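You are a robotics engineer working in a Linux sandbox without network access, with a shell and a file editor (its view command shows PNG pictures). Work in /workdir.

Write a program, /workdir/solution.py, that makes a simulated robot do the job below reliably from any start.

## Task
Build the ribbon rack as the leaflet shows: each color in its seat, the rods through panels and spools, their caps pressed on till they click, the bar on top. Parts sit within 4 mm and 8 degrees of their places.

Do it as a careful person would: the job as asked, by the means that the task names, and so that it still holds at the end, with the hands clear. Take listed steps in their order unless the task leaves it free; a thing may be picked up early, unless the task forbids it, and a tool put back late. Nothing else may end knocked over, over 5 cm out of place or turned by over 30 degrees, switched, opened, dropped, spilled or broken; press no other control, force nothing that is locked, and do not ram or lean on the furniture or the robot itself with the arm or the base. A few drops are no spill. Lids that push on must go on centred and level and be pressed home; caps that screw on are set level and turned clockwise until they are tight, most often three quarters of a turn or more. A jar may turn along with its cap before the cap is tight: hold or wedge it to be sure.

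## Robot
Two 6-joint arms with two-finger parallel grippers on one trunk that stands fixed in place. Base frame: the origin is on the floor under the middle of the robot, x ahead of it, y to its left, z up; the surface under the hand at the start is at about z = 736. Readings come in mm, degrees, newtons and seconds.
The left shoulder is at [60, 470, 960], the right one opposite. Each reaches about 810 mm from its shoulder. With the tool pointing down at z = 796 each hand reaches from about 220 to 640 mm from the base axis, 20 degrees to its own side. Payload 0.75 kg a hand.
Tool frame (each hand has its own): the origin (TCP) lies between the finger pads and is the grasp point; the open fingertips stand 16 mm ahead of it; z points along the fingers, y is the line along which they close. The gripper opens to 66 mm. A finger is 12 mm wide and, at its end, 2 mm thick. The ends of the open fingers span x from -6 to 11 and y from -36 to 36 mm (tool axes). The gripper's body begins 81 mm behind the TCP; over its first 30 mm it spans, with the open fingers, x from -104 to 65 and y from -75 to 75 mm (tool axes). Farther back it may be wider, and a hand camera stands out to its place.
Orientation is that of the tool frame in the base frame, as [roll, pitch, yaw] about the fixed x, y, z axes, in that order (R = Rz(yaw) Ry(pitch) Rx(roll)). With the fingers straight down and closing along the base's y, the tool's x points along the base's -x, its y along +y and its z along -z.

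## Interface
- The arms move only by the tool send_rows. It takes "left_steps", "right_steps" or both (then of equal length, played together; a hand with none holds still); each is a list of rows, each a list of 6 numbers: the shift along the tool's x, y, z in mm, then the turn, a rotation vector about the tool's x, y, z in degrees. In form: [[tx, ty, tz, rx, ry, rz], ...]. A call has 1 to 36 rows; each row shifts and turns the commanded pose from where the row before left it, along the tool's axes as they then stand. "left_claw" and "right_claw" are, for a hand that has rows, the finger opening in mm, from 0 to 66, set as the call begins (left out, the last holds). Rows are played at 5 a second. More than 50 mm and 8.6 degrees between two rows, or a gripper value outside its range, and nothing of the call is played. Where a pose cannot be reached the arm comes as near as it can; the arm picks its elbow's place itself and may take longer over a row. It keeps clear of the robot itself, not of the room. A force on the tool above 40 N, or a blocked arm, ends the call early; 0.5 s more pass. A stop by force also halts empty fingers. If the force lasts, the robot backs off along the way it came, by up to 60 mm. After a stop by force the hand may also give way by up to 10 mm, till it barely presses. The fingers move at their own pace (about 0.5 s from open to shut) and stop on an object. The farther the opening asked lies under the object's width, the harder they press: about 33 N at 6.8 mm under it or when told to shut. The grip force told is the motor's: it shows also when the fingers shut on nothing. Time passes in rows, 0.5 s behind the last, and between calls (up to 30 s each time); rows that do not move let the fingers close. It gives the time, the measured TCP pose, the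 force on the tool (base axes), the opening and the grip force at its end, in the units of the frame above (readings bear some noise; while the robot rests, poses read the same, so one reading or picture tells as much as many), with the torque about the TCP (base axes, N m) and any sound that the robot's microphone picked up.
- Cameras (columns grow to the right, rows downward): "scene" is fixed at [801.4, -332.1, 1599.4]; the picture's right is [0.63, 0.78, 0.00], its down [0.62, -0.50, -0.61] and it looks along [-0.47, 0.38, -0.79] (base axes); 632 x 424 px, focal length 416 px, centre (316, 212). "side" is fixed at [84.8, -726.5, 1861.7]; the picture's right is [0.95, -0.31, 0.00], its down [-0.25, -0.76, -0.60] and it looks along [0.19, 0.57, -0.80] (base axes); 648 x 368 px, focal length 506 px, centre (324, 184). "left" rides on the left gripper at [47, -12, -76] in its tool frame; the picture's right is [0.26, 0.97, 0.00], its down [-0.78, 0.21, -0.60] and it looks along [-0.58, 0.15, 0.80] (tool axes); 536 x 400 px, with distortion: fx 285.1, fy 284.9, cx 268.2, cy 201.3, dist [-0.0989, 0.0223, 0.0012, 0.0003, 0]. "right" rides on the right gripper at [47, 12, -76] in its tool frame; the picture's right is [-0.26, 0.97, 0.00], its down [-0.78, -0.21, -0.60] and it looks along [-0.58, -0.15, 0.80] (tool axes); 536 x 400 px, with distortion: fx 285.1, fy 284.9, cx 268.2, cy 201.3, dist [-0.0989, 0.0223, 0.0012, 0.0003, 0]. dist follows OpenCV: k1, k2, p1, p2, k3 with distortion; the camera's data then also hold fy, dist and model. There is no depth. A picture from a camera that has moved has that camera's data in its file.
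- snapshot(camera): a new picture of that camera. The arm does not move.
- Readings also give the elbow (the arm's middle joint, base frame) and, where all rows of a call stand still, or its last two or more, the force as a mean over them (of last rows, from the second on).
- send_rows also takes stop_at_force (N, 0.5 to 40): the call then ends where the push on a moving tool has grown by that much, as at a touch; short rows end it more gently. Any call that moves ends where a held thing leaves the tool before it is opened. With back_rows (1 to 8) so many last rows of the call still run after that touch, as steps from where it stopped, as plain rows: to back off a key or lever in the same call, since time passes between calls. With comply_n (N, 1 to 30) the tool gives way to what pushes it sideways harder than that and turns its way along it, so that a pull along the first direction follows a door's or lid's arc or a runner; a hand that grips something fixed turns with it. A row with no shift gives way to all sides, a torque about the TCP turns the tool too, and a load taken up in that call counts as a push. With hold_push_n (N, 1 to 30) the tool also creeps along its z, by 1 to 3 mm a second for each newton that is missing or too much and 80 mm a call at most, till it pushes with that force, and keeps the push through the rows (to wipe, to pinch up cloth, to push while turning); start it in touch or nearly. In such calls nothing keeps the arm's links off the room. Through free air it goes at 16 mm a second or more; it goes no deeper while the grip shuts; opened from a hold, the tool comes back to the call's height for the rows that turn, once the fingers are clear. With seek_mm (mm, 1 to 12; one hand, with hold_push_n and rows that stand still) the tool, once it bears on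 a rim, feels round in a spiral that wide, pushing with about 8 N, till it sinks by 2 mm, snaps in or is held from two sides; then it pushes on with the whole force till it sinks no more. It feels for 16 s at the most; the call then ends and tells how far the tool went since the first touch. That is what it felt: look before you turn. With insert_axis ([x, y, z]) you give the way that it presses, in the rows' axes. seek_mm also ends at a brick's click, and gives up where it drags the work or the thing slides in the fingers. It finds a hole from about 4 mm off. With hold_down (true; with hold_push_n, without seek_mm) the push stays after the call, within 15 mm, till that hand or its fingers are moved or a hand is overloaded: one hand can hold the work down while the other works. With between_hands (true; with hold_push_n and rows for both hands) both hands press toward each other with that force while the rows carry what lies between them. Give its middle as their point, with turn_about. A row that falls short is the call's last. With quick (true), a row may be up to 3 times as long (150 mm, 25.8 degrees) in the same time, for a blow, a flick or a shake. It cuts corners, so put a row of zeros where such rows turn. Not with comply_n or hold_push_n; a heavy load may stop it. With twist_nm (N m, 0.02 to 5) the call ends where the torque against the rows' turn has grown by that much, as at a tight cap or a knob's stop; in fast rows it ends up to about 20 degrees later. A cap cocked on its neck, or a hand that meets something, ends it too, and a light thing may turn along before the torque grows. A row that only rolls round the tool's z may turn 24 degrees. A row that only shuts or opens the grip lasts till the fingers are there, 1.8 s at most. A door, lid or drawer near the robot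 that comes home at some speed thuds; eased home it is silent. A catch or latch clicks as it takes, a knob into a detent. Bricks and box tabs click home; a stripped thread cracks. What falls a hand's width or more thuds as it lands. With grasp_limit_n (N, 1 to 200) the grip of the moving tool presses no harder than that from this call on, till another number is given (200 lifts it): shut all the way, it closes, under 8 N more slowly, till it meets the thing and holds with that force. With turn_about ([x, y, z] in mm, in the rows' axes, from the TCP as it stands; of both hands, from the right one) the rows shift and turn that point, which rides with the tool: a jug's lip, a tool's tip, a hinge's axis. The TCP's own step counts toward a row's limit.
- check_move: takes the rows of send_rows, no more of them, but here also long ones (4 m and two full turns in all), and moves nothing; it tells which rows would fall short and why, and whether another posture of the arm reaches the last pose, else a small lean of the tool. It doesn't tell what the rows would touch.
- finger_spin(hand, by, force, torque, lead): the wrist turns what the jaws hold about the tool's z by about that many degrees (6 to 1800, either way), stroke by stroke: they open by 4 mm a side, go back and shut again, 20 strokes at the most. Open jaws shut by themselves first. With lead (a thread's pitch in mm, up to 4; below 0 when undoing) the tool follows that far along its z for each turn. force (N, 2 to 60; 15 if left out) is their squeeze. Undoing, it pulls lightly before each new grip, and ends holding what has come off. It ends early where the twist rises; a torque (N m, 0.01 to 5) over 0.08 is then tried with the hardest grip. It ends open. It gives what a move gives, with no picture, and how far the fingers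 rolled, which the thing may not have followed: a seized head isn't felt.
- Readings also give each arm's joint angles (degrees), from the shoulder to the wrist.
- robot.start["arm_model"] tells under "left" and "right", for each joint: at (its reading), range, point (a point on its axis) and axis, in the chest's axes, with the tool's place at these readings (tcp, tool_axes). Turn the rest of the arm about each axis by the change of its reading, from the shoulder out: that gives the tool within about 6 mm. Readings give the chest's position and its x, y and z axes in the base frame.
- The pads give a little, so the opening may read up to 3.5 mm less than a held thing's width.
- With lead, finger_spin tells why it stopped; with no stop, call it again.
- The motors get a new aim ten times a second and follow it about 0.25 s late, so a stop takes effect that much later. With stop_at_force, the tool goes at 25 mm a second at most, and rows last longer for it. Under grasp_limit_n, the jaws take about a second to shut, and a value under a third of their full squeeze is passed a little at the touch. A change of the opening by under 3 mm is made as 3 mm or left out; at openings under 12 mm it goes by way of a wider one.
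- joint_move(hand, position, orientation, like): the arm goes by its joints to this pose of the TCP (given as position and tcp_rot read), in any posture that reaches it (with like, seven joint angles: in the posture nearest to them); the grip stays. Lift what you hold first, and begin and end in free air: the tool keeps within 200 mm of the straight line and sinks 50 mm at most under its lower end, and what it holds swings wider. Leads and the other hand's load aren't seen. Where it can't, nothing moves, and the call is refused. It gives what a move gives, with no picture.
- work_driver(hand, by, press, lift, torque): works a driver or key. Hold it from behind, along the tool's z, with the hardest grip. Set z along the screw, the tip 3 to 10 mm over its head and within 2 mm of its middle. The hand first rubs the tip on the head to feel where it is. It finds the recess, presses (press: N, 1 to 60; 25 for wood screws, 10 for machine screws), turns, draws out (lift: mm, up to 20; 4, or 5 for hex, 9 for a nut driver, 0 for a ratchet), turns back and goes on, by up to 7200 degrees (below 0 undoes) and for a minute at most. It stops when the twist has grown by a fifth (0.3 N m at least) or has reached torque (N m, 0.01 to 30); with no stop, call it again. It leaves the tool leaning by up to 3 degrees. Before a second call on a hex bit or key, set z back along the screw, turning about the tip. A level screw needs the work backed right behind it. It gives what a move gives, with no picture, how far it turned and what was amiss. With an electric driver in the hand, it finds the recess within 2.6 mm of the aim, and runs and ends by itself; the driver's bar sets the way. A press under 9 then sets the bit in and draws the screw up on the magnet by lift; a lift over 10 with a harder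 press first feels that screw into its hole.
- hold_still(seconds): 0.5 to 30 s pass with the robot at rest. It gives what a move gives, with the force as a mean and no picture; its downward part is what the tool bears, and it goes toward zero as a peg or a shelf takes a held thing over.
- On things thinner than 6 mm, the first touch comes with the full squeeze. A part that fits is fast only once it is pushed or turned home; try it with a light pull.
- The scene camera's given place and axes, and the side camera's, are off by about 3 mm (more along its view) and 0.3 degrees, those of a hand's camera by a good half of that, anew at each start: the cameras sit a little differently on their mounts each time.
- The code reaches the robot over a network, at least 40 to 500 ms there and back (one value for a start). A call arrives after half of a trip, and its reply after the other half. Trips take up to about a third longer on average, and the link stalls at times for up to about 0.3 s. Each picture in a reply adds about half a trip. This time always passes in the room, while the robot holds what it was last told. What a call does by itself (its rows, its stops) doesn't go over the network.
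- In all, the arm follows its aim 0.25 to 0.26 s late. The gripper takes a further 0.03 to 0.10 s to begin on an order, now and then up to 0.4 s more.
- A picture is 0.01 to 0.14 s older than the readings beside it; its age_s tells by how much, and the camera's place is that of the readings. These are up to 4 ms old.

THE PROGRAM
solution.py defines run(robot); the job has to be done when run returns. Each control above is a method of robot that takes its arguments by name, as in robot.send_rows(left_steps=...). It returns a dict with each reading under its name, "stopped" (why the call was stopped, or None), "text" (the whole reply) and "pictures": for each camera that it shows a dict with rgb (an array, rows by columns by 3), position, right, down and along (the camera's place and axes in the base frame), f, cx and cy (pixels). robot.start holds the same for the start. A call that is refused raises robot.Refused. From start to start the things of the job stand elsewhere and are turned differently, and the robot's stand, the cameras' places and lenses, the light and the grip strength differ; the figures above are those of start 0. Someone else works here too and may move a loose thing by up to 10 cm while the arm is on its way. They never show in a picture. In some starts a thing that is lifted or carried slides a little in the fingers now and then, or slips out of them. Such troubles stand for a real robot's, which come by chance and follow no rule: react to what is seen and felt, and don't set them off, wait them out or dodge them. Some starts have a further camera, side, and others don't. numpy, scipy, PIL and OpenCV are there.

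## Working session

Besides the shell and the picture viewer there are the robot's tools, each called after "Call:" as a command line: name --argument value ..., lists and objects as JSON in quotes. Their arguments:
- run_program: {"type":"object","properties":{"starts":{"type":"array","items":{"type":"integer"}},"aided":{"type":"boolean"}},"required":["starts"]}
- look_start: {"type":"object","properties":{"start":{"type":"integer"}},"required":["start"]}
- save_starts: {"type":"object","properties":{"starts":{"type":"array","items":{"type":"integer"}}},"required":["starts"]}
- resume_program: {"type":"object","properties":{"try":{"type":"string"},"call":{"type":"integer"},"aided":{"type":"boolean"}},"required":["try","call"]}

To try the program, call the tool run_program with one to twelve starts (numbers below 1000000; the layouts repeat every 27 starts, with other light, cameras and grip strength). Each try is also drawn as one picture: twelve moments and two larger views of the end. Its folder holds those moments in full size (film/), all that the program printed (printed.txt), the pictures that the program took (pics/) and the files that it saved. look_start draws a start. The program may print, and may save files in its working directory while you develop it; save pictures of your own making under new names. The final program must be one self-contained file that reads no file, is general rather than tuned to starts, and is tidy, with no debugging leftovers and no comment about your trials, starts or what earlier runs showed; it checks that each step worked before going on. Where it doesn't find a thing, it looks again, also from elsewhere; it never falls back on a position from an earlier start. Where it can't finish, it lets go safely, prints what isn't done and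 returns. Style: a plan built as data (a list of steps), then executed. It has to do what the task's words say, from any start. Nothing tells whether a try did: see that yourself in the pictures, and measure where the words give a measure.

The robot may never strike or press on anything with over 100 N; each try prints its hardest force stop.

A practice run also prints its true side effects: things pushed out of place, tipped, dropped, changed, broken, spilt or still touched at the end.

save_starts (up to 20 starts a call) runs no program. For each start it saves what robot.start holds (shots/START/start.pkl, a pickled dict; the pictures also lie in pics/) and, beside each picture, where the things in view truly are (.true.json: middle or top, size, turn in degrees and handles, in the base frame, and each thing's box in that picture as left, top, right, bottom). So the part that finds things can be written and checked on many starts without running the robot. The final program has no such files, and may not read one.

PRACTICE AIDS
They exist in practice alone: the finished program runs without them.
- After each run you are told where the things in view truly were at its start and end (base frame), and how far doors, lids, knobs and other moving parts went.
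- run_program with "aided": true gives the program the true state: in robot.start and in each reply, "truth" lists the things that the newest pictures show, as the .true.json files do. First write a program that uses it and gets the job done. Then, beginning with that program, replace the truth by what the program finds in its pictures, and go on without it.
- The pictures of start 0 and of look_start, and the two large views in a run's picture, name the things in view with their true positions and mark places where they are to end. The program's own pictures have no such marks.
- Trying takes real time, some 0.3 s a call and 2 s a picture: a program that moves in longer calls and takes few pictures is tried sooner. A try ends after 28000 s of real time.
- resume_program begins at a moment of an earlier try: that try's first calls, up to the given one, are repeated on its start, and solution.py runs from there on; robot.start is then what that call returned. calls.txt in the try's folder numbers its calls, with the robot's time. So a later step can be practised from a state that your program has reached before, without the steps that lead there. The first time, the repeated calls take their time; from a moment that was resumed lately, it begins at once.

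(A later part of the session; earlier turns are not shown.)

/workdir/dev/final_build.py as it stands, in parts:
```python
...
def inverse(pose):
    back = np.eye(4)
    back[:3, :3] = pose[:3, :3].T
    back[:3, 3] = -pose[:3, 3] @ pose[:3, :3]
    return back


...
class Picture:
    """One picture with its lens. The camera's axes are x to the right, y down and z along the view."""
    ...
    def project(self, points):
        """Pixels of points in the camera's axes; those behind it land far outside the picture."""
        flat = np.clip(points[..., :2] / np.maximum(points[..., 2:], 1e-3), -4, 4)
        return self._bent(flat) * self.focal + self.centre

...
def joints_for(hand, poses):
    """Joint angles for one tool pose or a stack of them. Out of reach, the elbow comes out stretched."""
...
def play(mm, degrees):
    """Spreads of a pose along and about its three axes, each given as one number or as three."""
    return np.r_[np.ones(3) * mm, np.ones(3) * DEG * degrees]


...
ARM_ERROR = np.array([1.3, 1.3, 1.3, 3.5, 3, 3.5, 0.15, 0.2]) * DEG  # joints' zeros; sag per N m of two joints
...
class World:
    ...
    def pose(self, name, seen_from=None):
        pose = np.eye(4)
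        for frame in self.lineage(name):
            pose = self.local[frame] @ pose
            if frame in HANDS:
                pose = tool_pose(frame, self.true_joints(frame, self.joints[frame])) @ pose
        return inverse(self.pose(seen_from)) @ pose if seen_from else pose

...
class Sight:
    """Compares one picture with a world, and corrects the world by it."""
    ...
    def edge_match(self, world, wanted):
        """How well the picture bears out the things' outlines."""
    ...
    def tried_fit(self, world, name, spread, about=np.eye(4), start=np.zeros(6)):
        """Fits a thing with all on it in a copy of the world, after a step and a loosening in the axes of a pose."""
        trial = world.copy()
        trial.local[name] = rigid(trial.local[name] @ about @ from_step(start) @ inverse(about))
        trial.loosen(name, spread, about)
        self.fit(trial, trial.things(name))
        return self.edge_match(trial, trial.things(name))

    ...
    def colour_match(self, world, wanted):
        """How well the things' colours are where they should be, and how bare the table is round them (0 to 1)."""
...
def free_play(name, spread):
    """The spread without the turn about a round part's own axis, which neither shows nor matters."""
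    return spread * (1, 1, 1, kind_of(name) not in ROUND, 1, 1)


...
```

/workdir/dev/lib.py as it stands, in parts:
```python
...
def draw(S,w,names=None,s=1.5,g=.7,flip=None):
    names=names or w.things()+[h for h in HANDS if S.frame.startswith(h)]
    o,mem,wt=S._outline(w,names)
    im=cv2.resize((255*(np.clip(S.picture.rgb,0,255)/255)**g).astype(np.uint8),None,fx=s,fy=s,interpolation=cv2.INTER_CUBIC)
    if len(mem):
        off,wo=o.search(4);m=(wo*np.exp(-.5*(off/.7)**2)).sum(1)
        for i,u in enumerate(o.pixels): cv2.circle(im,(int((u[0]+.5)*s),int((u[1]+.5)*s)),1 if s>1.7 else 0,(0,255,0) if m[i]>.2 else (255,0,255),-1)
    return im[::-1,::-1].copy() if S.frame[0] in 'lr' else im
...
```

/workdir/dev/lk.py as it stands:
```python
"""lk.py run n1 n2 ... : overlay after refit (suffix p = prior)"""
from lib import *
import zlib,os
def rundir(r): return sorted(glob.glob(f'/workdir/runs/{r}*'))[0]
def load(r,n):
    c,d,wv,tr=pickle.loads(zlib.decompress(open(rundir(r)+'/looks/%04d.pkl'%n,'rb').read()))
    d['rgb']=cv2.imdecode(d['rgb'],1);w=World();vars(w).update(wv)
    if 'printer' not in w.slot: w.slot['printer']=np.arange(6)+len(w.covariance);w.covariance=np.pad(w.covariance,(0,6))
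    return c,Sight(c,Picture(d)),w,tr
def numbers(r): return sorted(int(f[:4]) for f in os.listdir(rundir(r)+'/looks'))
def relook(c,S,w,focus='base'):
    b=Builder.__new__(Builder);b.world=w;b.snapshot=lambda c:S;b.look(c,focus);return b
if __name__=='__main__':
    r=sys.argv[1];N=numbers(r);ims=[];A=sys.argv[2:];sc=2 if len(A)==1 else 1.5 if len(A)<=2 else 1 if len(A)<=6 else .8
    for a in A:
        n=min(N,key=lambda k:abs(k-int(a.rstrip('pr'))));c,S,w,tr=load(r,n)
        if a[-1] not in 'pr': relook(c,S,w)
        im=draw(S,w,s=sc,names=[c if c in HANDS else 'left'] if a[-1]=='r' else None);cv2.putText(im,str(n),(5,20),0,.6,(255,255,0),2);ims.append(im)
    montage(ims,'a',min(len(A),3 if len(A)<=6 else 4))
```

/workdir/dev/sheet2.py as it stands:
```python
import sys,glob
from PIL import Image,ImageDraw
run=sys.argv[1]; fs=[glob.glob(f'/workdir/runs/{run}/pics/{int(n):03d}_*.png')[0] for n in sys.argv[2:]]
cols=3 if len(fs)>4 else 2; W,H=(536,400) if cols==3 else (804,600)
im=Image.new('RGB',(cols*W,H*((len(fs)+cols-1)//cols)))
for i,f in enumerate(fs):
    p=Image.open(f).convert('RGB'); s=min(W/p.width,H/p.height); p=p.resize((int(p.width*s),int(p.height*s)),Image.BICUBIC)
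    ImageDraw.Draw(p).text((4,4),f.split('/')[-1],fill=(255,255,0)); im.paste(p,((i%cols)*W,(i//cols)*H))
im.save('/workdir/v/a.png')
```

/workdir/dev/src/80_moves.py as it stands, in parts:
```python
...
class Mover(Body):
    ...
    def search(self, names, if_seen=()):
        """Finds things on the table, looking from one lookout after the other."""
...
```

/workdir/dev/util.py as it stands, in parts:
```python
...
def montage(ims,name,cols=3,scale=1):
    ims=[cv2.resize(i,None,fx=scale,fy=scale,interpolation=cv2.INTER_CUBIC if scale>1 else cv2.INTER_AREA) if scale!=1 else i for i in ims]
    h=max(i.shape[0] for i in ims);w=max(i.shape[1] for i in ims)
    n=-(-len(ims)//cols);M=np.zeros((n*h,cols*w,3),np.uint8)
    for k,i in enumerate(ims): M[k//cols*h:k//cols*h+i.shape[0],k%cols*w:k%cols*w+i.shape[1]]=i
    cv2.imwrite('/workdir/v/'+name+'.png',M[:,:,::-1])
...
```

Call:
run_program --starts '[105,117,118,119,120,121,122,123,124,125,126,127]'

```text
start 105: the program ran to its end; ended at 832 s after 457 calls; force stops 0; side effects: none; picture: runs/052_start105/film.png
truly, at the start (base frame, mm): oak rack base middle [487.0, 132.0, 759.0], turned -93.0 degrees; red ribbon spool middle [275.0, 236.0, 772.0], turned -179.0 degrees; orange ribbon spool middle [377.0, -48.0, 772.0], turned -166.0 degrees; yellow ribbon spool middle [273.0, 340.0, 772.0], turned -179.0 degrees; green ribbon spool middle [353.0, 53.0, 772.0], turned -166.0 degrees; blue ribbon spool middle [402.0, -149.0, 772.0], turned -166.0 degrees; purple ribbon spool middle [276.0, 184.0, 772.0], turned -179.0 degrees; pink ribbon spool middle [390.0, -99.0, 772.0], turned -166.0 degrees; teal ribbon spool middle [272.0, 392.0, 772.0], turned -179.0 degrees; brown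 ribbon spool middle [365.0, 2.0, 772.0], turned -166.0 degrees; black ribbon spool middle [274.0, 288.0, 772.0], turned -179.0 degrees; white end panel middle [493.0, -46.0, 796.0], turned -60.0 degrees; white end panel middle [518.0, -89.0, 796.0], turned -60.0 degrees; wooden rod middle [563.0, 407.0, 763.0], turned -154.0 degrees; wooden rod middle [610.0, 430.0, 763.0], turned -154.0 degrees; oak tie bar middle [371.0, 385.0, 752.0], turned 86.0 degrees
truly, at the end (base frame, mm): oak rack base middle [487.0, 132.0, 759.0], turned -93.0 degrees; red ribbon spool middle [453.0, 186.0, 785.0], turned 178.0 degrees; orange ribbon spool middle [451.0, 160.0, 785.0], turned 177.0 degrees; yellow ribbon spool middle [451.0, 133.0, 785.0], turned -1.0 degrees; green ribbon spool middle [450.0, 107.0, 785.0], turned -3.0 degrees; blue ribbon spool middle [447.0, 80.0, 785.0], turned -3.0 degrees; purple ribbon spool middle [526.0, 182.0, 785.0], turned -3.0 degrees; pink ribbon spool middle [524.0, 156.0, 785.0], turned 178.0 degrees; teal ribbon spool middle [522.0, 130.0, 785.0], turned 177.0 degrees; brown ribbon spool middle [522.0, 104.0, 785.0], turned -3.0 degrees; black ribbon spool middle [521.0, 77.0, 785.0], turned -3.0 degrees; white end panel middle [489.0, 207.0, 796.0], turned 87.0 degrees; white end panel middle [483.0, 57.0, 796.0], turned -92.0 degrees; wooden rod middle [450.0, 136.0, 784.0], turned 177.0 degrees; wooden rod middle [523.0, 133.0, 784.0], turned 178.0 degrees; oak tie bar middle [486.0, 131.0, 832.0], turned 87.0 degrees
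The rack is built.

start 117: the program ran to its end; ended at 1267 s after 683 calls; force stops 0; side effects: none; picture: runs/052_start117/film.png
truly, at the start (base frame, mm): oak rack base middle [464.0, 89.0, 746.0], turned -80.0 degrees; red ribbon spool middle [285.0, 232.0, 759.0], turned -176.0 degrees; orange ribbon spool middle [386.0, -181.0, 759.0], turned -168.0 degrees; yellow ribbon spool middle [277.0, 336.0, 759.0], turned -176.0 degrees; green ribbon spool middle [365.0, -79.0, 759.0], turned -168.0 degrees; blue ribbon spool middle [406.0, -282.0, 759.0], turned -168.0 degrees; purple ribbon spool middle [289.0, 180.0, 759.0], turned -176.0 degrees; pink ribbon spool middle [396.0, -232.0, 759.0], turned -168.0 degrees; teal ribbon spool middle [273.0, 388.0, 759.0], turned -176.0 degrees; brown ribbon spool middle [375.0, -130.0, 759.0], turned -168.0 degrees; black ribbon spool middle [281.0, 284.0, 759.0], turned -176.0 degrees; white end panel middle [502.0, -165.0, 782.0], turned -47.0 degrees; white end panel middle [537.0, -201.0, 782.0], turned -47.0 degrees; wooden rod middle [458.0, 353.0, 750.0], turned 152.0 degrees; wooden rod middle [504.0, 329.0, 750.0], turned 152.0 degrees; oak tie bar middle [613.0, 45.0, 739.0], turned 94.0 degrees
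truly, at the end (base frame, mm): oak rack base middle [465.0, 88.0, 746.0], turned -80.0 degrees; red ribbon spool middle [421.0, 134.0, 771.0], turned -170.0 degrees; orange ribbon spool middle [426.0, 107.0, 771.0], turned 10.0 degrees; yellow ribbon spool middle [430.0, 82.0, 772.0], turned 10.0 degrees; green ribbon spool middle [433.0, 56.0, 771.0], turned -170.0 degrees; blue ribbon spool middle [438.0, 31.0, 771.0], turned 10.0 degrees; purple ribbon spool middle [492.0, 146.0, 771.0], turned 10.0 degrees; pink ribbon spool middle [496.0, 120.0, 772.0], turned 10.0 degrees; teal ribbon spool middle [500.0, 95.0, 772.0], turned -170.0 degrees; brown ribbon spool middle [504.0, 69.0, 771.0], turned 10.0 degrees; black ribbon spool middle [510.0, 43.0, 771.0], turned 10.0 degrees; white end panel middle [451.0, 162.0, 782.0], turned -80.0 degrees; white end panel middle [478.0, 14.0, 782.0], turned -80.0 degrees; wooden rod middle [500.0, 99.0, 771.0], turned -170.0 degrees; wooden rod middle [428.0, 87.0, 771.0], turned -170.0 degrees; oak tie bar middle [465.0, 88.0, 819.0], turned 100.0 degrees
Trouble with the teal spool: the teal spool has slid in the fingers
Trouble with the brown spool: something holds the left hand up
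Trouble with the brown spool: the brown spool has slid in the fingers
Trouble with the brown spool: the brown spool has slid in the fingers
Trouble with the bar: the bar is not where it was
The rack is built.

start 118: the program ran to its end; ended at 1054 s after 538 calls; force stops 0; side effects: none; picture: runs/052_start118/film.png
truly, at the start (base frame, mm): oak rack base middle [448.0, 37.0, 754.0], turned -85.0 degrees; red ribbon spool middle [324.0, 85.0, 767.0], turned -172.0 degrees; orange ribbon spool middle [378.0, -220.0, 767.0], turned -166.0 degrees; yellow ribbon spool middle [311.0, 188.0, 767.0], turned -172.0 degrees; green ribbon spool middle [353.0, -119.0, 767.0], turned -166.0 degrees; blue ribbon spool middle [403.0, -321.0, 767.0], turned -166.0 degrees; purple ribbon spool middle [331.0, 33.0, 767.0], turned -172.0 degrees; pink ribbon spool middle [390.0, -271.0, 767.0], turned -166.0 degrees; teal ribbon spool middle [304.0, 240.0, 767.0], turned -172.0 degrees; brown ribbon spool middle [365.0, -170.0, 767.0], turned -166.0 degrees; black ribbon spool middle [318.0, 136.0, 767.0], turned -172.0 degrees; white end panel middle [524.0, -220.0, 790.0], turned -80.0 degrees; white end panel middle [533.0, -269.0, 790.0], turned -80.0 degrees; wooden rod middle [473.0, 269.0, 758.0], turned -156.0 degrees; wooden rod middle [521.0, 289.0, 758.0], turned -156.0 degrees; oak tie bar middle [637.0, 30.0, 747.0], turned 93.0 degrees
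truly, at the end (base frame, mm): oak rack base middle [448.0, 35.0, 754.0], turned -86.0 degrees; red ribbon spool middle [408.0, 84.0, 780.0], turned -176.0 degrees; orange ribbon spool middle [410.0, 58.0, 779.0], turned 4.0 degrees; yellow ribbon spool middle [413.0, 32.0, 779.0], turned 4.0 degrees; green ribbon spool middle [414.0, 6.0, 779.0], turned -175.0 degrees; blue ribbon spool middle [416.0, -21.0, 779.0], turned 4.0 degrees; purple ribbon spool middle [480.0, 90.0, 779.0], turned -176.0 degrees; pink ribbon spool middle [481.0, 64.0, 779.0], turned -176.0 degrees; teal ribbon spool middle [484.0, 38.0, 779.0], turned 4.0 degrees; brown ribbon spool middle [486.0, 11.0, 779.0], turned 4.0 degrees; black ribbon spool middle [487.0, -15.0, 779.0], turned 4.0 degrees; white end panel middle [443.0, 110.0, 790.0], turned -86.0 degrees; white end panel middle [453.0, -41.0, 790.0], turned -86.0 degrees; wooden rod middle [484.0, 41.0, 778.0], turned -176.0 degrees; oak tie bar middle [448.0, 34.0, 827.0], turned 94.0 degrees; teal rod cap middle [418.0, -59.0, 778.0], turned 4.0 degrees
Trouble with the pink spool: the pink spool has slid in the fingers
Trouble with the bar: the bar is not where it was
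The rack is built.

start 119: the program ran to its end; ended at 1066 s after 555 calls; force stops 0; side effects: none; picture: runs/052_start119/film.png
truly, at the start (base frame, mm): oak rack base middle [506.0, 61.0, 759.0], turned -83.0 degrees; red ribbon spool middle [340.0, 262.0, 772.0], turned -160.0 degrees; orange ribbon spool middle [366.0, -141.0, 772.0], turned -177.0 degrees; yellow ribbon spool middle [305.0, 360.0, 772.0], turned -160.0 degrees; green ribbon spool middle [360.0, -37.0, 772.0], turned -177.0 degrees; blue ribbon spool middle [371.0, -245.0, 772.0], turned -177.0 degrees; purple ribbon spool middle [358.0, 213.0, 772.0], turned -160.0 degrees; pink ribbon spool middle [368.0, -193.0, 772.0], turned -177.0 degrees; teal ribbon spool middle [287.0, 409.0, 772.0], turned -160.0 degrees; brown ribbon spool middle [363.0, -89.0, 772.0], turned -177.0 degrees; black ribbon spool middle [323.0, 311.0, 772.0], turned -160.0 degrees; white end panel middle [497.0, -121.0, 796.0], turned -65.0 degrees; white end panel middle [518.0, -167.0, 796.0], turned -65.0 degrees; wooden rod middle [509.0, 300.0, 763.0], turned -153.0 degrees; wooden rod middle [555.0, 323.0, 763.0], turned -153.0 degrees; oak tie bar middle [651.0, 129.0, 752.0], turned -70.0 degrees
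truly, at the end (base frame, mm): oak rack base middle [507.0, 60.0, 759.0], turned -83.0 degrees; red ribbon spool middle [465.0, 107.0, 785.0], turned 7.0 degrees; orange ribbon spool middle [467.0, 81.0, 785.0], turned -173.0 degrees; yellow ribbon spool middle [470.0, 55.0, 785.0], turned 7.0 degrees; green ribbon spool middle [475.0, 29.0, 785.0], turned 7.0 degrees; blue ribbon spool middle [477.0, 4.0, 785.0], turned 7.0 degrees; purple ribbon spool middle [537.0, 116.0, 785.0], turned 7.0 degrees; pink ribbon spool middle [539.0, 90.0, 785.0], turned 7.0 degrees; teal ribbon spool middle [543.0, 65.0, 784.0], turned 7.0 degrees; brown ribbon spool middle [545.0, 38.0, 785.0], turned 7.0 degrees; black ribbon spool middle [549.0, 12.0, 785.0], turned 7.0 degrees; white end panel middle [498.0, 135.0, 796.0], turned -83.0 degrees; white end panel middle [516.0, -15.0, 796.0], turned -83.0 degrees; wooden rod middle [472.0, 59.0, 784.0], turned -173.0 degrees; wooden rod middle [543.0, 68.0, 784.0], turned -174.0 degrees; oak tie bar middle [507.0, 60.0, 832.0], turned -83.0 degrees
The rack is built.

start 120: the program ran to its end; ended at 841 s after 453 calls; force stops 0; side effects: none; picture: runs/052_start120/film.png
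truly, at the start (base frame, mm): oak rack base middle [473.0, -7.0, 758.0], turned 92.0 degrees; red ribbon spool middle [295.0, 174.0, 771.0], turned -163.0 degrees; orange ribbon spool middle [364.0, -268.0, 771.0], turned -165.0 degrees; yellow ribbon spool middle [265.0, 274.0, 771.0], turned -163.0 degrees; green ribbon spool middle [336.0, -168.0, 771.0], turned -165.0 degrees; blue ribbon spool middle [391.0, -369.0, 771.0], turned -165.0 degrees; purple ribbon spool middle [310.0, 125.0, 771.0], turned -163.0 degrees; pink ribbon spool middle [377.0, -318.0, 771.0], turned -165.0 degrees; teal ribbon spool middle [250.0, 324.0, 771.0], turned -163.0 degrees; brown ribbon spool middle [350.0, -218.0, 771.0], turned -165.0 degrees; black ribbon spool middle [280.0, 224.0, 771.0], turned -163.0 degrees; white end panel middle [527.0, -165.0, 794.0], turned -86.0 degrees; white end panel middle [530.0, -214.0, 794.0], turned -86.0 degrees; wooden rod middle [462.0, 281.0, 762.0], turned -136.0 degrees; wooden rod middle [499.0, 317.0, 762.0], turned -136.0 degrees; oak tie bar middle [614.0, -50.0, 751.0], turned 94.0 degrees
truly, at the end (base frame, mm): oak rack base middle [474.0, -7.0, 758.0], turned 92.0 degrees; red ribbon spool middle [436.0, 44.0, 783.0], turned 2.0 degrees; orange ribbon spool middle [437.0, 18.0, 784.0], turned 2.0 degrees; yellow ribbon spool middle [438.0, -9.0, 783.0], turned 2.0 degrees; green ribbon spool middle [438.0, -35.0, 784.0], turned -178.0 degrees; blue ribbon spool middle [439.0, -62.0, 784.0], turned 2.0 degrees; purple ribbon spool middle [508.0, 46.0, 784.0], turned 2.0 degrees; pink ribbon spool middle [509.0, 20.0, 784.0], turned 2.0 degrees; teal ribbon spool middle [509.0, -7.0, 783.0], turned 2.0 degrees; brown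 ribbon spool middle [510.0, -32.0, 783.0], turned 2.0 degrees; black ribbon spool middle [513.0, -58.0, 783.0], turned 2.0 degrees; white end panel middle [471.0, 68.0, 794.0], turned -88.0 degrees; white end panel middle [477.0, -83.0, 794.0], turned -88.0 degrees; wooden rod middle [439.0, -5.0, 783.0], turned 2.0 degrees; wooden rod middle [511.0, -2.0, 783.0], turned 2.0 degrees; oak tie bar middle [475.0, -7.0, 831.0], turned 92.0 degrees
The rack is built.

start 121: the program ran to its end; ended at 899 s after 495 calls; force stops 0; side effects: none; picture: runs/052_start121/film.png
truly, at the start (base frame, mm): oak rack base middle [467.0, 44.0, 750.0], turned 109.0 degrees; red ribbon spool middle [295.0, 216.0, 763.0], turned -178.0 degrees; orange ribbon spool middle [311.0, -230.0, 763.0], turned -169.0 degrees; yellow ribbon spool middle [291.0, 320.0, 763.0], turned -178.0 degrees; green ribbon spool middle [291.0, -128.0, 763.0], turned -169.0 degrees; blue ribbon spool middle [331.0, -332.0, 763.0], turned -169.0 degrees; purple ribbon spool middle [297.0, 164.0, 763.0], turned -178.0 degrees; pink ribbon spool middle [321.0, -281.0, 763.0], turned -169.0 degrees; teal ribbon spool middle [289.0, 372.0, 763.0], turned -178.0 degrees; brown ribbon spool middle [301.0, -179.0, 763.0], turned -169.0 degrees; black ribbon spool middle [293.0, 268.0, 763.0], turned -178.0 degrees; white end panel middle [470.0, -183.0, 787.0], turned -97.0 degrees; white end panel middle [464.0, -233.0, 787.0], turned -97.0 degrees; wooden rod middle [483.0, 328.0, 754.0], turned 161.0 degrees; wooden rod middle [532.0, 310.0, 754.0], turned 161.0 degrees; oak tie bar middle [602.0, 96.0, 743.0], turned -84.0 degrees
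truly, at the end (base frame, mm): oak rack base middle [468.0, 44.0, 750.0], turned 109.0 degrees; red ribbon spool middle [417.0, 81.0, 776.0], turned 19.0 degrees; orange ribbon spool middle [425.0, 58.0, 776.0], turned 19.0 degrees; yellow ribbon spool middle [434.0, 32.0, 776.0], turned 19.0 degrees; green ribbon spool middle [442.0, 8.0, 776.0], turned 19.0 degrees; blue ribbon spool middle [451.0, -17.0, 776.0], turned 19.0 degrees; purple ribbon spool middle [485.0, 104.0, 775.0], turned -162.0 degrees; pink ribbon spool middle [494.0, 80.0, 776.0], turned 18.0 degrees; teal ribbon spool middle [501.0, 55.0, 775.0], turned 19.0 degrees; brown ribbon spool middle [510.0, 31.0, 776.0], turned 19.0 degrees; black ribbon spool middle [519.0, 5.0, 776.0], turned 19.0 degrees; white end panel middle [444.0, 115.0, 787.0], turned -71.0 degrees; white end panel middle [492.0, -28.0, 787.0], turned -72.0 degrees; wooden rod middle [501.0, 58.0, 775.0], turned -161.0 degrees; wooden rod middle [433.0, 35.0, 775.0], turned -162.0 degrees; oak tie bar middle [468.0, 43.0, 823.0], turned -72.0 degrees
The rack is built.

start 122: the program ran to its end; ended at 1065 s after 533 calls; force stops 0; side effects: none; picture: runs/052_start122/film.png
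truly, at the start (base frame, mm): oak rack base middle [452.0, 121.0, 750.0], turned -86.0 degrees; red ribbon spool middle [320.0, 297.0, 763.0], turned -175.0 degrees; orange ribbon spool middle [306.0, -17.0, 763.0], turned -163.0 degrees; yellow ribbon spool middle [312.0, 400.0, 763.0], turned -175.0 degrees; green ribbon spool middle [276.0, 83.0, 763.0], turned -163.0 degrees; blue ribbon spool middle [335.0, -116.0, 763.0], turned -163.0 degrees; purple ribbon spool middle [325.0, 245.0, 763.0], turned -175.0 degrees; pink ribbon spool middle [320.0, -67.0, 763.0], turned -163.0 degrees; teal ribbon spool middle [308.0, 452.0, 763.0], turned -175.0 degrees; brown ribbon spool middle [291.0, 33.0, 763.0], turned -163.0 degrees; black ribbon spool middle [316.0, 349.0, 763.0], turned -175.0 degrees; white end panel middle [515.0, -84.0, 786.0], turned -57.0 degrees; white end panel middle [542.0, -126.0, 786.0], turned -57.0 degrees; wooden rod middle [441.0, 350.0, 754.0], turned -151.0 degrees; wooden rod middle [486.0, 375.0, 754.0], turned -151.0 degrees; oak tie bar middle [576.0, 145.0, 743.0], turned -77.0 degrees
truly, at the end (base frame, mm): oak rack base middle [452.0, 121.0, 750.0], turned -86.0 degrees; red ribbon spool middle [411.0, 171.0, 775.0], turned -176.0 degrees; orange ribbon spool middle [415.0, 144.0, 775.0], turned 4.0 degrees; yellow ribbon spool middle [417.0, 118.0, 775.0], turned 4.0 degrees; green ribbon spool middle [417.0, 92.0, 775.0], turned -176.0 degrees; blue ribbon spool middle [419.0, 66.0, 775.0], turned 5.0 degrees; purple ribbon spool middle [483.0, 176.0, 775.0], turned -175.0 degrees; pink ribbon spool middle [486.0, 150.0, 775.0], turned -176.0 degrees; teal ribbon spool middle [487.0, 124.0, 775.0], turned 4.0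 degrees; brown ribbon spool middle [490.0, 97.0, 775.0], turned 4.0 degrees; black ribbon spool middle [491.0, 72.0, 775.0], turned 4.0 degrees; white end panel middle [446.0, 196.0, 786.0], turned -86.0 degrees; white end panel middle [458.0, 45.0, 786.0], turned -85.0 degrees; wooden rod middle [416.0, 122.0, 774.0], turned -176.0 degrees; wooden rod middle [488.0, 127.0, 774.0], turned -176.0 degrees; oak tie bar middle [452.0, 120.0, 823.0], turned -85.0 degrees
The rack is built.

start 123: the program ran to its end; ended at 1021 s after 476 calls; force stops 0; side effects: none; picture: runs/052_start123/film.png
truly, at the start (base frame, mm): oak rack base middle [470.0, 35.0, 748.0], turned -90.0 degrees; red ribbon spool middle [272.0, 144.0, 761.0], turned -169.0 degrees; orange ribbon spool middle [339.0, -134.0, 761.0], turned -173.0 degrees; yellow ribbon spool middle [253.0, 247.0, 761.0], turned -169.0 degrees; green ribbon spool middle [327.0, -31.0, 761.0], turned -173.0 degrees; blue ribbon spool middle [351.0, -237.0, 761.0], turned -173.0 degrees; purple ribbon spool middle [282.0, 93.0, 761.0], turned -169.0 degrees; pink ribbon spool middle [345.0, -186.0, 761.0], turned -173.0 degrees; teal ribbon spool middle [243.0, 298.0, 761.0], turned -169.0 degrees; brown ribbon spool middle [333.0, -82.0, 761.0], turned -173.0 degrees; black ribbon spool middle [262.0, 196.0, 761.0], turned -169.0 degrees; white end panel middle [535.0, -152.0, 785.0], turned -84.0 degrees; white end panel middle [540.0, -202.0, 785.0], turned -84.0 degrees; wooden rod middle [437.0, 283.0, 752.0], turned -163.0 degrees; wooden rod middle [487.0, 298.0, 752.0], turned -163.0 degrees; oak tie bar middle [364.0, 308.0, 741.0], turned 102.0 degrees
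truly, at the end (base frame, mm): oak rack base middle [470.0, 34.0, 748.0], turned -90.0 degrees; red ribbon spool middle [435.0, 86.0, 774.0], turned 0.0 degrees; orange ribbon spool middle [434.0, 60.0, 774.0], turned 0.0 degrees; yellow ribbon spool middle [434.0, 33.0, 773.0], turned 1.0 degrees; green ribbon spool middle [434.0, 7.0, 773.0], turned -180.0 degrees; blue ribbon spool middle [435.0, -19.0, 773.0], turned 179.0 degrees; purple ribbon spool middle [507.0, 86.0, 774.0], turned 0.0 degrees; pink ribbon spool middle [506.0, 60.0, 774.0], turned 0.0 degrees; teal ribbon spool middle [507.0, 34.0, 774.0], turned 180.0 degrees; brown ribbon spool middle [507.0, 8.0, 774.0], turned 0.0 degrees; black ribbon spool middle [506.0, -19.0, 774.0], turned 0.0 degrees; white end panel middle [470.0, 109.0, 785.0], turned -90.0 degrees; white end panel middle [471.0, -42.0, 785.0], turned -90.0 degrees; wooden rod middle [434.0, 37.0, 773.0], turned 180.0 degrees; wooden rod middle [507.0, 38.0, 773.0], turned -180.0 degrees; oak tie bar middle [470.0, 34.0, 821.0], turned 90.0 degrees
The rack is built.

start 124: the program ran to its end; ended at 996 s after 513 calls; force stops 0; side effects: none; picture: runs/052_start124/film.png
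truly, at the start (base frame, mm): oak rack base middle [465.0, 114.0, 764.0], turned 13.0 degrees; red ribbon spool middle [267.0, 233.0, 777.0], turned -169.0 degrees; orange ribbon spool middle [357.0, -115.0, 777.0], turned -157.0 degrees; yellow ribbon spool middle [247.0, 335.0, 777.0], turned -169.0 degrees; green ribbon spool middle [316.0, -19.0, 777.0], turned -157.0 degrees; blue ribbon spool middle [397.0, -210.0, 777.0], turned -157.0 degrees; purple ribbon spool middle [277.0, 182.0, 777.0], turned -169.0 degrees; pink ribbon spool middle [377.0, -162.0, 777.0], turned -157.0 degrees; teal ribbon spool middle [237.0, 386.0, 777.0], turned -169.0 degrees; brown ribbon spool middle [336.0, -67.0, 777.0], turned -157.0 degrees; black ribbon spool middle [257.0, 284.0, 777.0], turned -169.0 degrees; white end panel middle [510.0, -129.0, 801.0], turned -58.0 degrees; white end panel middle [537.0, -171.0, 801.0], turned -58.0 degrees; wooden rod middle [471.0, 374.0, 768.0], turned -167.0 degrees; wooden rod middle [522.0, 386.0, 768.0], turned -167.0 degrees; oak tie bar middle [592.0, 156.0, 757.0], turned -78.0 degrees
truly, at the end (base frame, mm): oak rack base middle [414.0, 102.0, 764.0], turned -98.0 degrees; red ribbon spool middle [387.0, 159.0, 790.0], turned -8.0 degrees; orange ribbon spool middle [382.0, 133.0, 790.0], turned 172.0 degrees; yellow ribbon spool middle [378.0, 107.0, 790.0], turned -8.0 degrees; green ribbon spool middle [376.0, 82.0, 790.0], turned -8.0 degrees; blue ribbon spool middle [372.0, 56.0, 790.0], turned -8.0 degrees; purple ribbon spool middle [458.0, 149.0, 790.0], turned 172.0 degrees; pink ribbon spool middle [454.0, 123.0, 790.0], turned -8.0 degrees; teal ribbon spool middle [451.0, 97.0, 790.0], turned -8.0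 degrees; brown ribbon spool middle [446.0, 71.0, 790.0], turned 172.0 degrees; black ribbon spool middle [443.0, 46.0, 790.0], turned -8.0 degrees; white end panel middle [425.0, 177.0, 801.0], turned -98.0 degrees; white end panel middle [403.0, 28.0, 801.0], turned -98.0 degrees; wooden rod middle [379.0, 111.0, 789.0], turned 172.0 degrees; wooden rod middle [450.0, 101.0, 789.0], turned 172.0 degrees; oak tie bar middle [415.0, 103.0, 837.0], turned -98.0 degrees
The rack is built.

start 125: the program ran to its end; ended at 1059 s after 500 calls; force stops 0; side effects: none; picture: runs/052_start125/film.png
truly, at the start (base frame, mm): oak rack base middle [454.0, 90.0, 750.0], turned -81.0 degrees; red ribbon spool middle [306.0, 261.0, 763.0], turned -175.0 degrees; orange ribbon spool middle [325.0, -123.0, 763.0], turned -173.0 degrees; yellow ribbon spool middle [298.0, 365.0, 763.0], turned -175.0 degrees; green ribbon spool middle [313.0, -20.0, 763.0], turned -173.0 degrees; blue ribbon spool middle [337.0, -226.0, 763.0], turned -173.0 degrees; purple ribbon spool middle [310.0, 209.0, 763.0], turned -175.0 degrees; pink ribbon spool middle [331.0, -175.0, 763.0], turned -173.0 degrees; teal ribbon spool middle [294.0, 417.0, 763.0], turned -175.0 degrees; brown ribbon spool middle [319.0, -71.0, 763.0], turned -173.0 degrees; black ribbon spool middle [302.0, 313.0, 763.0], turned -175.0 degrees; white end panel middle [533.0, -70.0, 787.0], turned -80.0 degrees; white end panel middle [542.0, -119.0, 787.0], turned -80.0 degrees; wooden rod middle [486.0, 341.0, 754.0], turned -158.0 degrees; wooden rod middle [534.0, 361.0, 754.0], turned -158.0 degrees; oak tie bar middle [575.0, 135.0, 743.0], turned 88.0 degrees
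truly, at the end (base frame, mm): oak rack base middle [454.0, 89.0, 750.0], turned -81.0 degrees; red ribbon spool middle [410.0, 136.0, 776.0], turned -171.0 degrees; orange ribbon spool middle [414.0, 110.0, 776.0], turned -171.0 degrees; yellow ribbon spool middle [418.0, 83.0, 776.0], turned 9.0 degrees; green ribbon spool middle [423.0, 57.0, 776.0], turned -171.0 degrees; blue ribbon spool middle [428.0, 32.0, 776.0], turned 9.0 degrees; purple ribbon spool middle [482.0, 146.0, 776.0], turned 9.0 degrees; pink ribbon spool middle [485.0, 121.0, 776.0], turned -171.0 degrees; teal ribbon spool middle [490.0, 95.0, 776.0], turned 9.0 degrees; brown ribbon spool middle [493.0, 69.0, 775.0], turned -171.0 degrees; black ribbon spool middle [499.0, 43.0, 776.0], turned 9.0 degrees; white end panel middle [443.0, 163.0, 787.0], turned -81.0 degrees; white end panel middle [467.0, 15.0, 787.0], turned -81.0 degrees; wooden rod middle [419.0, 87.0, 775.0], turned -171.0 degrees; wooden rod middle [490.0, 98.0, 775.0], turned -171.0 degrees; oak tie bar middle [455.0, 89.0, 823.0], turned 99.0 degrees
The rack is built.

start 126: the program ran to its end; ended at 1088 s after 456 calls; force stops 0; side effects: none; picture: runs/052_start126/film.png
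truly, at the start (base frame, mm): oak rack base middle [458.0, 93.0, 757.0], turned -81.0 degrees; red ribbon spool middle [293.0, 147.0, 770.0], turned 179.0 degrees; orange ribbon spool middle [331.0, -66.0, 770.0], turned -176.0 degrees; yellow ribbon spool middle [294.0, 251.0, 770.0], turned 179.0 degrees; green ribbon spool middle [324.0, 38.0, 770.0], turned -176.0 degrees; blue ribbon spool middle [339.0, -169.0, 770.0], turned -176.0 degrees; purple ribbon spool middle [292.0, 95.0, 770.0], turned 179.0 degrees; pink ribbon spool middle [335.0, -117.0, 770.0], turned -176.0 degrees; teal ribbon spool middle [295.0, 303.0, 770.0], turned 179.0 degrees; brown ribbon spool middle [328.0, -14.0, 770.0], turned -176.0 degrees; black ribbon spool middle [294.0, 199.0, 770.0], turned 179.0 degrees; white end panel middle [465.0, -116.0, 794.0], turned -96.0 degrees; white end panel middle [460.0, -166.0, 794.0], turned -96.0 degrees; wooden rod middle [480.0, 355.0, 761.0], turned -173.0 degrees; wooden rod middle [531.0, 361.0, 761.0], turned -173.0 degrees; oak tie bar middle [580.0, -33.0, 750.0], turned -89.0 degrees
truly, at the end (base frame, mm): oak rack base middle [458.0, 93.0, 757.0], turned -81.0 degrees; red ribbon spool middle [414.0, 139.0, 783.0], turned 9.0 degrees; orange ribbon spool middle [419.0, 114.0, 783.0], turned 9.0 degrees; yellow ribbon spool middle [423.0, 87.0, 783.0], turned 9.0 degrees; green ribbon spool middle [427.0, 61.0, 783.0], turned 9.0 degrees; blue ribbon spool middle [432.0, 36.0, 782.0], turned 9.0 degrees; purple ribbon spool middle [486.0, 151.0, 782.0], turned 9.0 degrees; pink ribbon spool middle [489.0, 124.0, 783.0], turned -171.0 degrees; teal ribbon spool middle [493.0, 99.0, 783.0], turned 9.0 degrees; brown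 ribbon spool middle [498.0, 73.0, 782.0], turned 9.0 degrees; black ribbon spool middle [501.0, 46.0, 782.0], turned 9.0 degrees; white end panel middle [447.0, 168.0, 794.0], turned -82.0 degrees; white end panel middle [469.0, 19.0, 794.0], turned -81.0 degrees; wooden rod middle [480.0, 355.0, 761.0], turned -173.0 degrees; wooden rod middle [493.0, 101.0, 782.0], turned -172.0 degrees; oak tie bar middle [580.0, -33.0, 750.0], turned -89.0 degrees
Trouble with the first rod: the first rod is not where it was
Trouble with the first rod: something holds the left hand up
Trouble with the first rod: the first rod is not where it was
Trouble with the first rod: the first rod is not where it was
Trouble with the first rod: the first rod is not where it was
Trouble with the first rod: the first rod is not where it was
Trouble with the first rod: the first rod is not where it was
Giving up: the first rod is not in its place after 8 attempts. Not in place: first rod, second rod, first cap, second cap, bar

start 127: the program ran to its end; ended at 1332 s after 604 calls; force stops 0; side effects: none; picture: runs/052_start127/film.png
truly, at the start (base frame, mm): oak rack base middle [520.0, 26.0, 748.0], turned -83.0 degrees; red ribbon spool middle [322.0, 69.0, 761.0], turned 171.0 degrees; orange ribbon spool middle [367.0, -205.0, 761.0], turned -168.0 degrees; yellow ribbon spool middle [338.0, 171.0, 761.0], turned 171.0 degrees; green ribbon spool middle [345.0, -104.0, 761.0], turned -168.0 degrees; blue ribbon spool middle [390.0, -307.0, 761.0], turned -168.0 degrees; purple ribbon spool middle [314.0, 17.0, 761.0], turned 171.0 degrees; pink ribbon spool middle [378.0, -256.0, 761.0], turned -168.0 degrees; teal ribbon spool middle [346.0, 223.0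, 761.0], turned 171.0 degrees; brown ribbon spool middle [356.0, -155.0, 761.0], turned -168.0 degrees; black ribbon spool middle [330.0, 120.0, 761.0], turned 171.0 degrees; white end panel middle [574.0, -175.0, 784.0], turned -88.0 degrees; white end panel middle [576.0, -225.0, 784.0], turned -88.0 degrees; wooden rod middle [478.0, 268.0, 752.0], turned -170.0 degrees; wooden rod middle [529.0, 277.0, 752.0], turned -170.0 degrees; oak tie bar middle [438.0, -200.0, 741.0], turned 95.0 degrees
truly, at the end (base frame, mm): oak rack base middle [487.0, 4.0, 748.0], turned -85.0 degrees; red ribbon spool middle [447.0, 53.0, 773.0], turned -175.0 degrees; orange ribbon spool middle [448.0, 27.0, 773.0], turned 5.0 degrees; yellow ribbon spool middle [452.0, 0.0, 773.0], turned -175.0 degrees; green ribbon spool middle [453.0, -26.0, 773.0], turned 5.0 degrees; blue ribbon spool middle [456.0, -52.0, 773.0], turned 5.0 degrees; purple ribbon spool middle [519.0, 59.0, 773.0], turned 5.0 degrees; pink ribbon spool middle [521.0, 33.0, 773.0], turned 5.0 degrees; teal ribbon spool middle [523.0, 7.0, 773.0], turned 4.0 degrees; brown ribbon spool middle [525.0, -20.0, 773.0], turned 5.0 degrees; black ribbon spool middle [527.0, -45.0, 773.0], turned 5.0 degrees; white end panel middle [479.0, 79.0, 784.0], turned 95.0 degrees; white end panel middle [493.0, -71.0, 784.0], turned -84.0 degrees; wooden rod middle [451.0, 4.0, 772.0], turned -175.0 degrees; wooden rod middle [522.0, 11.0, 772.0], turned -175.0 degrees; oak tie bar middle [487.0, 4.0, 821.0], turned 95.0 degrees
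Trouble with the bar: the bar has slid in the fingers
Trouble with the bar: the bar is not where it was
The rack is built.
```

```bash
cd /workdir; cat > dev/snaps.py <<'P'
import glob,os,re,sys,json
R='/workdir/runs/'+sys.argv[1]
calls=[l.split() for l in open(R+'/calls.txt')]
snaps=[c for c in calls if c[-1]=='snapshot']
pics=sorted((f for f in glob.glob(R+'/pics/*.png') if not os.path.basename(f).startswith('000')),key=lambda f:int(os.path.basename(f).split('_')[0]))
print('; '.join(f"{c[0]} {float(c[1]):.0f}s {os.path.basename(p)[:5]}" for c,p in zip(snaps,pics) if int(sys.argv[2])<=int(c[0])<=int(sys.argv[3])))
P
python dev/snaps.py 052_start126 270 456
```

```text
271 584s 312_r; 272 585s 313_l; 276 593s 317_r; 277 594s 318_l; 279 598s 320_r; 280 599s 322_l; 284 607s 326_l; 287 618s 329_r; 289 621s 331_r; 293 629s 335_r; 296 638s 339_l; 297 639s 340_r; 299 642s 342_l; 300 644s 343_r; 304 652s 347_l; 305 653s 348_r; 307 656s 350_l; 308 657s 351_r; 312 665s 355_r; 315 676s 359_l; 317 679s 361_l; 321 687s 365_l; 323 691s 367_l; 325 695s 369_l; 328 701s 372_l; 330 705s 374_l; 332 709s 377_l; 334 713s 379_l; 336 716s 381_l; 338 720s 383_l; 342 728s 387_l; 344 732s 389_l; 346 736s 391_l; 349 741s 394_l; 350 742s 395_l; 352 750s 398_l; 356 758s 402_l; 365 780s 411_s; 366 781s 412_s; 367 782s 413_r; 368 782s 414_l; 371 809s 417_l; 382 835s 429_s; 383 836s 430_s; 384 837s 431_r; 385 837s 432_l; 388 864s 435_l; 397 887s 445_s; 398 887s 446_s; 399 888s 447_r; 400 889s 448_l; 403 915s 451_l; 412 937s 461_s; 413 938s 462_s; 414 938s 463_r; 415 939s 464_l; 418 966s 467_l; 427 988s 477_s; 428 989s 478_s; 429 990s 479_r; 430 990s 480_l; 433 1018s 483_l; 442 1040s 492_s; 443 1041s 493_s; 444 1042s 494_r; 445 1042s 495_l; 448 1068s 498_l
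```

```bash
cd /workdir; python dev/sheet2.py 052_start126 391 394 395 398 402 417 435 451 498
```

```text
(no output)
```

View /workdir/v/a.png

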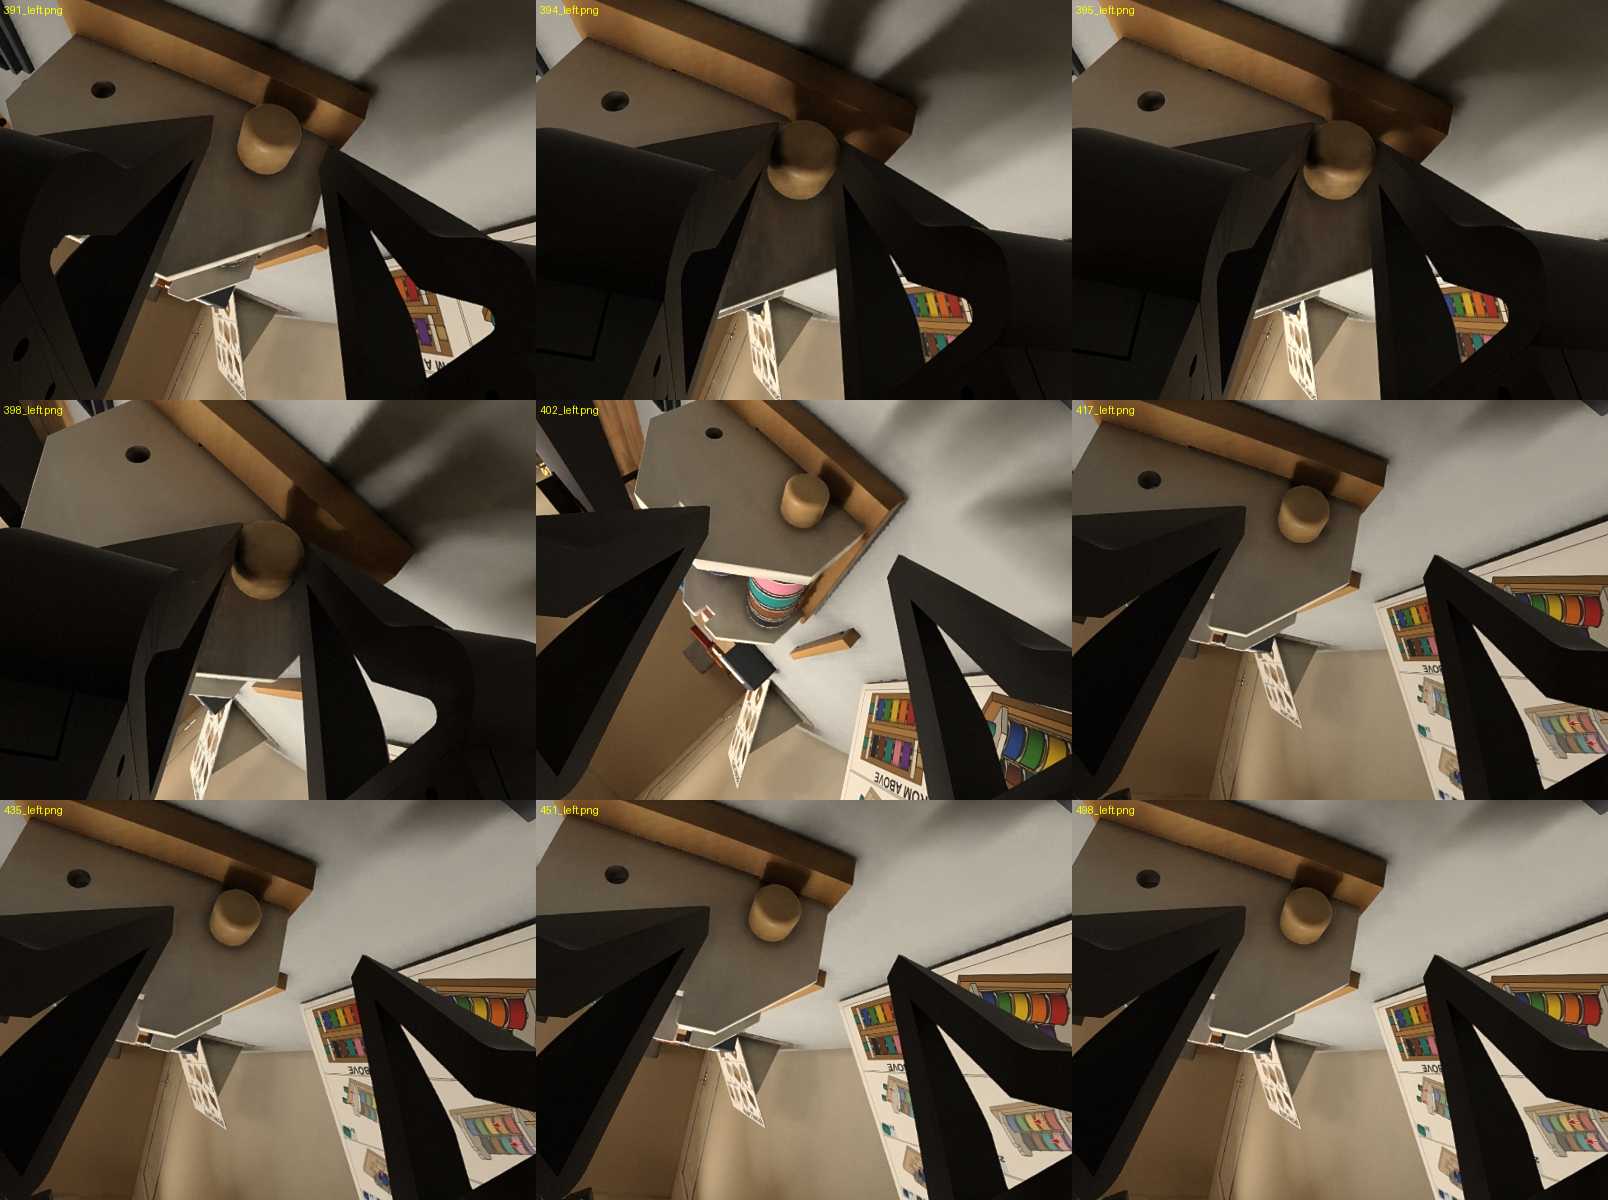

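```bash
cd /workdir/dev; export OMP_NUM_THREADS=1 OPENBLAS_NUM_THREADS=1; grep -n "seated first rod" ../runs/047_start72/log.txt; grep -h "seated .* rod" ../runs/0{27,28,31,34,47}_*/log.txt | sed 's/.*] [0-9.]* (\([0-9.]*\) .*/\1/' | sort -n | tr '\n' ' '; cat > t_knob.py <<'P'
from lk import *
import json
from PIL import Image
def pic(r,n):
    f=glob.glob(f'/workdir/runs/{r}/pics/{n:03d}_*.png')[0];d=json.load(open(f[:-3]+'json')); d['rgb']=np.array(Image.open(f).convert('RGB')); return Picture(d)
n0=int(re.search(r'\[(\d+)\] seated first rod',open('/workdir/runs/047_start72/log.txt').read())[1])
def case(n,opening=66):
    c,S,w,tr=load('047_start72',n0);S=Sight('left',pic('052_start126',n))
    w.joints['left']=joints_for('left',S.picture.told_pose@inverse(w.local['left camera']));w.opening['left']=opening
    w.arm_error['left'][:6]=0
    for s in w.arm_slot.values(): w.covariance[s,s]+=ARM_ERROR**2
    best=None
    for k in range(12):
        f=S.tried_fit(best.world if best and k%2 else w,'base',play((6,6,4),(1,1,4)))
        if not best or f.evidence>best.evidence: best=f
    return S,best
if __name__=='__main__':
    ims=[];keep=[]
    for n in (387,402,417,435):
        S,b=case(n);w=b.world;keep.append((n,vars(w)))
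        f=S.tried_fit(w,'first rod',free_play('first rod',play((3,.4,.4),.2)))
        print(n,b[:3],S.edge_match(w,['first rod'])[:3],f[:3],(f.world.local['first rod']-w.local['first rod'])[:3,3],S.colour_match(w,['first rod']))
        im=draw(S,f.world,s=3);p=(S.picture.project(w.pose('first rod',S.frame)[:3,3])*3).astype(int);ims.append(np.pad(im,((300,300),(300,300),(0,0)))[p[1]+100:p[1]+560,p[0]:p[0]+600])
    pickle.dump(keep,open('knob.pkl','wb'));montage(ims,'a',2)
P
python t_knob.py | sed 's/np.float64//g'
```

```text
535:[339] seated first rod [-0.44 -0.21  0.1 ] 0.01 (0.80 0.43) (0.92 1.00)
0.48 0.51 0.72 0.73 0.74 0.78 0.78 0.80 0.80 0.81 0.82 0.83 0.83 0.83 0.83 0.84 0.84 0.84 0.85 0.85 0.85 0.86 0.86 0.87 0.88 0.88 0.88 0.88 0.88 0.88 0.89 0.89 0.90 0.90 0.91 0.91 0.91 0.91 0.91 0.91 0.92 0.92 0.92 0.93 0.93 0.93 0.93 0.94 0.94 0.94 0.94 0.94 0.94 0.94 0.94 0.94 0.94 0.95 0.95 0.95 0.95 0.95 0.95 0.95 0.95 0.95 0.95 0.95 0.95 0.95 0.95 0.95 0.96 0.96 0.96 0.96 0.96 0.96 0.96 0.97 0.97 0.97 0.97 0.97 0.97 0.97 0.97 0.97 0.97 0.97 0.97 0.97 0.97 0.98 0.98 0.98 0.98 0.98 0.98 0.98 0.98 0.98 0.98 0.98 0.98 0.98 0.98 0.98 0.99 0.99 0.99 0.99 0.99 387 ((0.6381704213533567), 0.9366812227074236, (52.993799479799435)) ((0.40065631285305553), 0.31875, (0.7211813631355)) ((0.39719047106510597), 0.31875, (0.714942847917191)) [-0.09  0.08 -0.05] ((0.8804520522878442), 1.0)
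402 ((0.6044379300247193), 0.9354487478612536, (47.8755660841933)) ((0.3564191712041075), 0.3248407643312102, (0.5880916324867774)) ((0.7164629958705555), 0.4430379746835443, (1.8628037892634437)) [-1.53 -0.24  0.09] ((0.8547580916416144), 1.0)
417 ((0.772401899013221), 0.6290443942814146, (28.74982723331185)) ((0.27967478543423335), 0.3776223776223776, (0.48943087450990846)) ((0.29711287901448974), 0.3873239436619718, (0.5050918943246326)) [ 0.38 -0.01  0.01] ((0.5389326145882881), 1.0)
435 ((0.8127703924204175), 0.6291679182937819, (30.160161333570393)) ((0.9743098492116443), 0.3767123287671233, (1.7050422361203779)) ((0.9836380053567705), 0.5068493150684932, (2.6558226144632795)) [-0.15  0.01 -0.  ] ((0.5990549689025753), 1.0)
```

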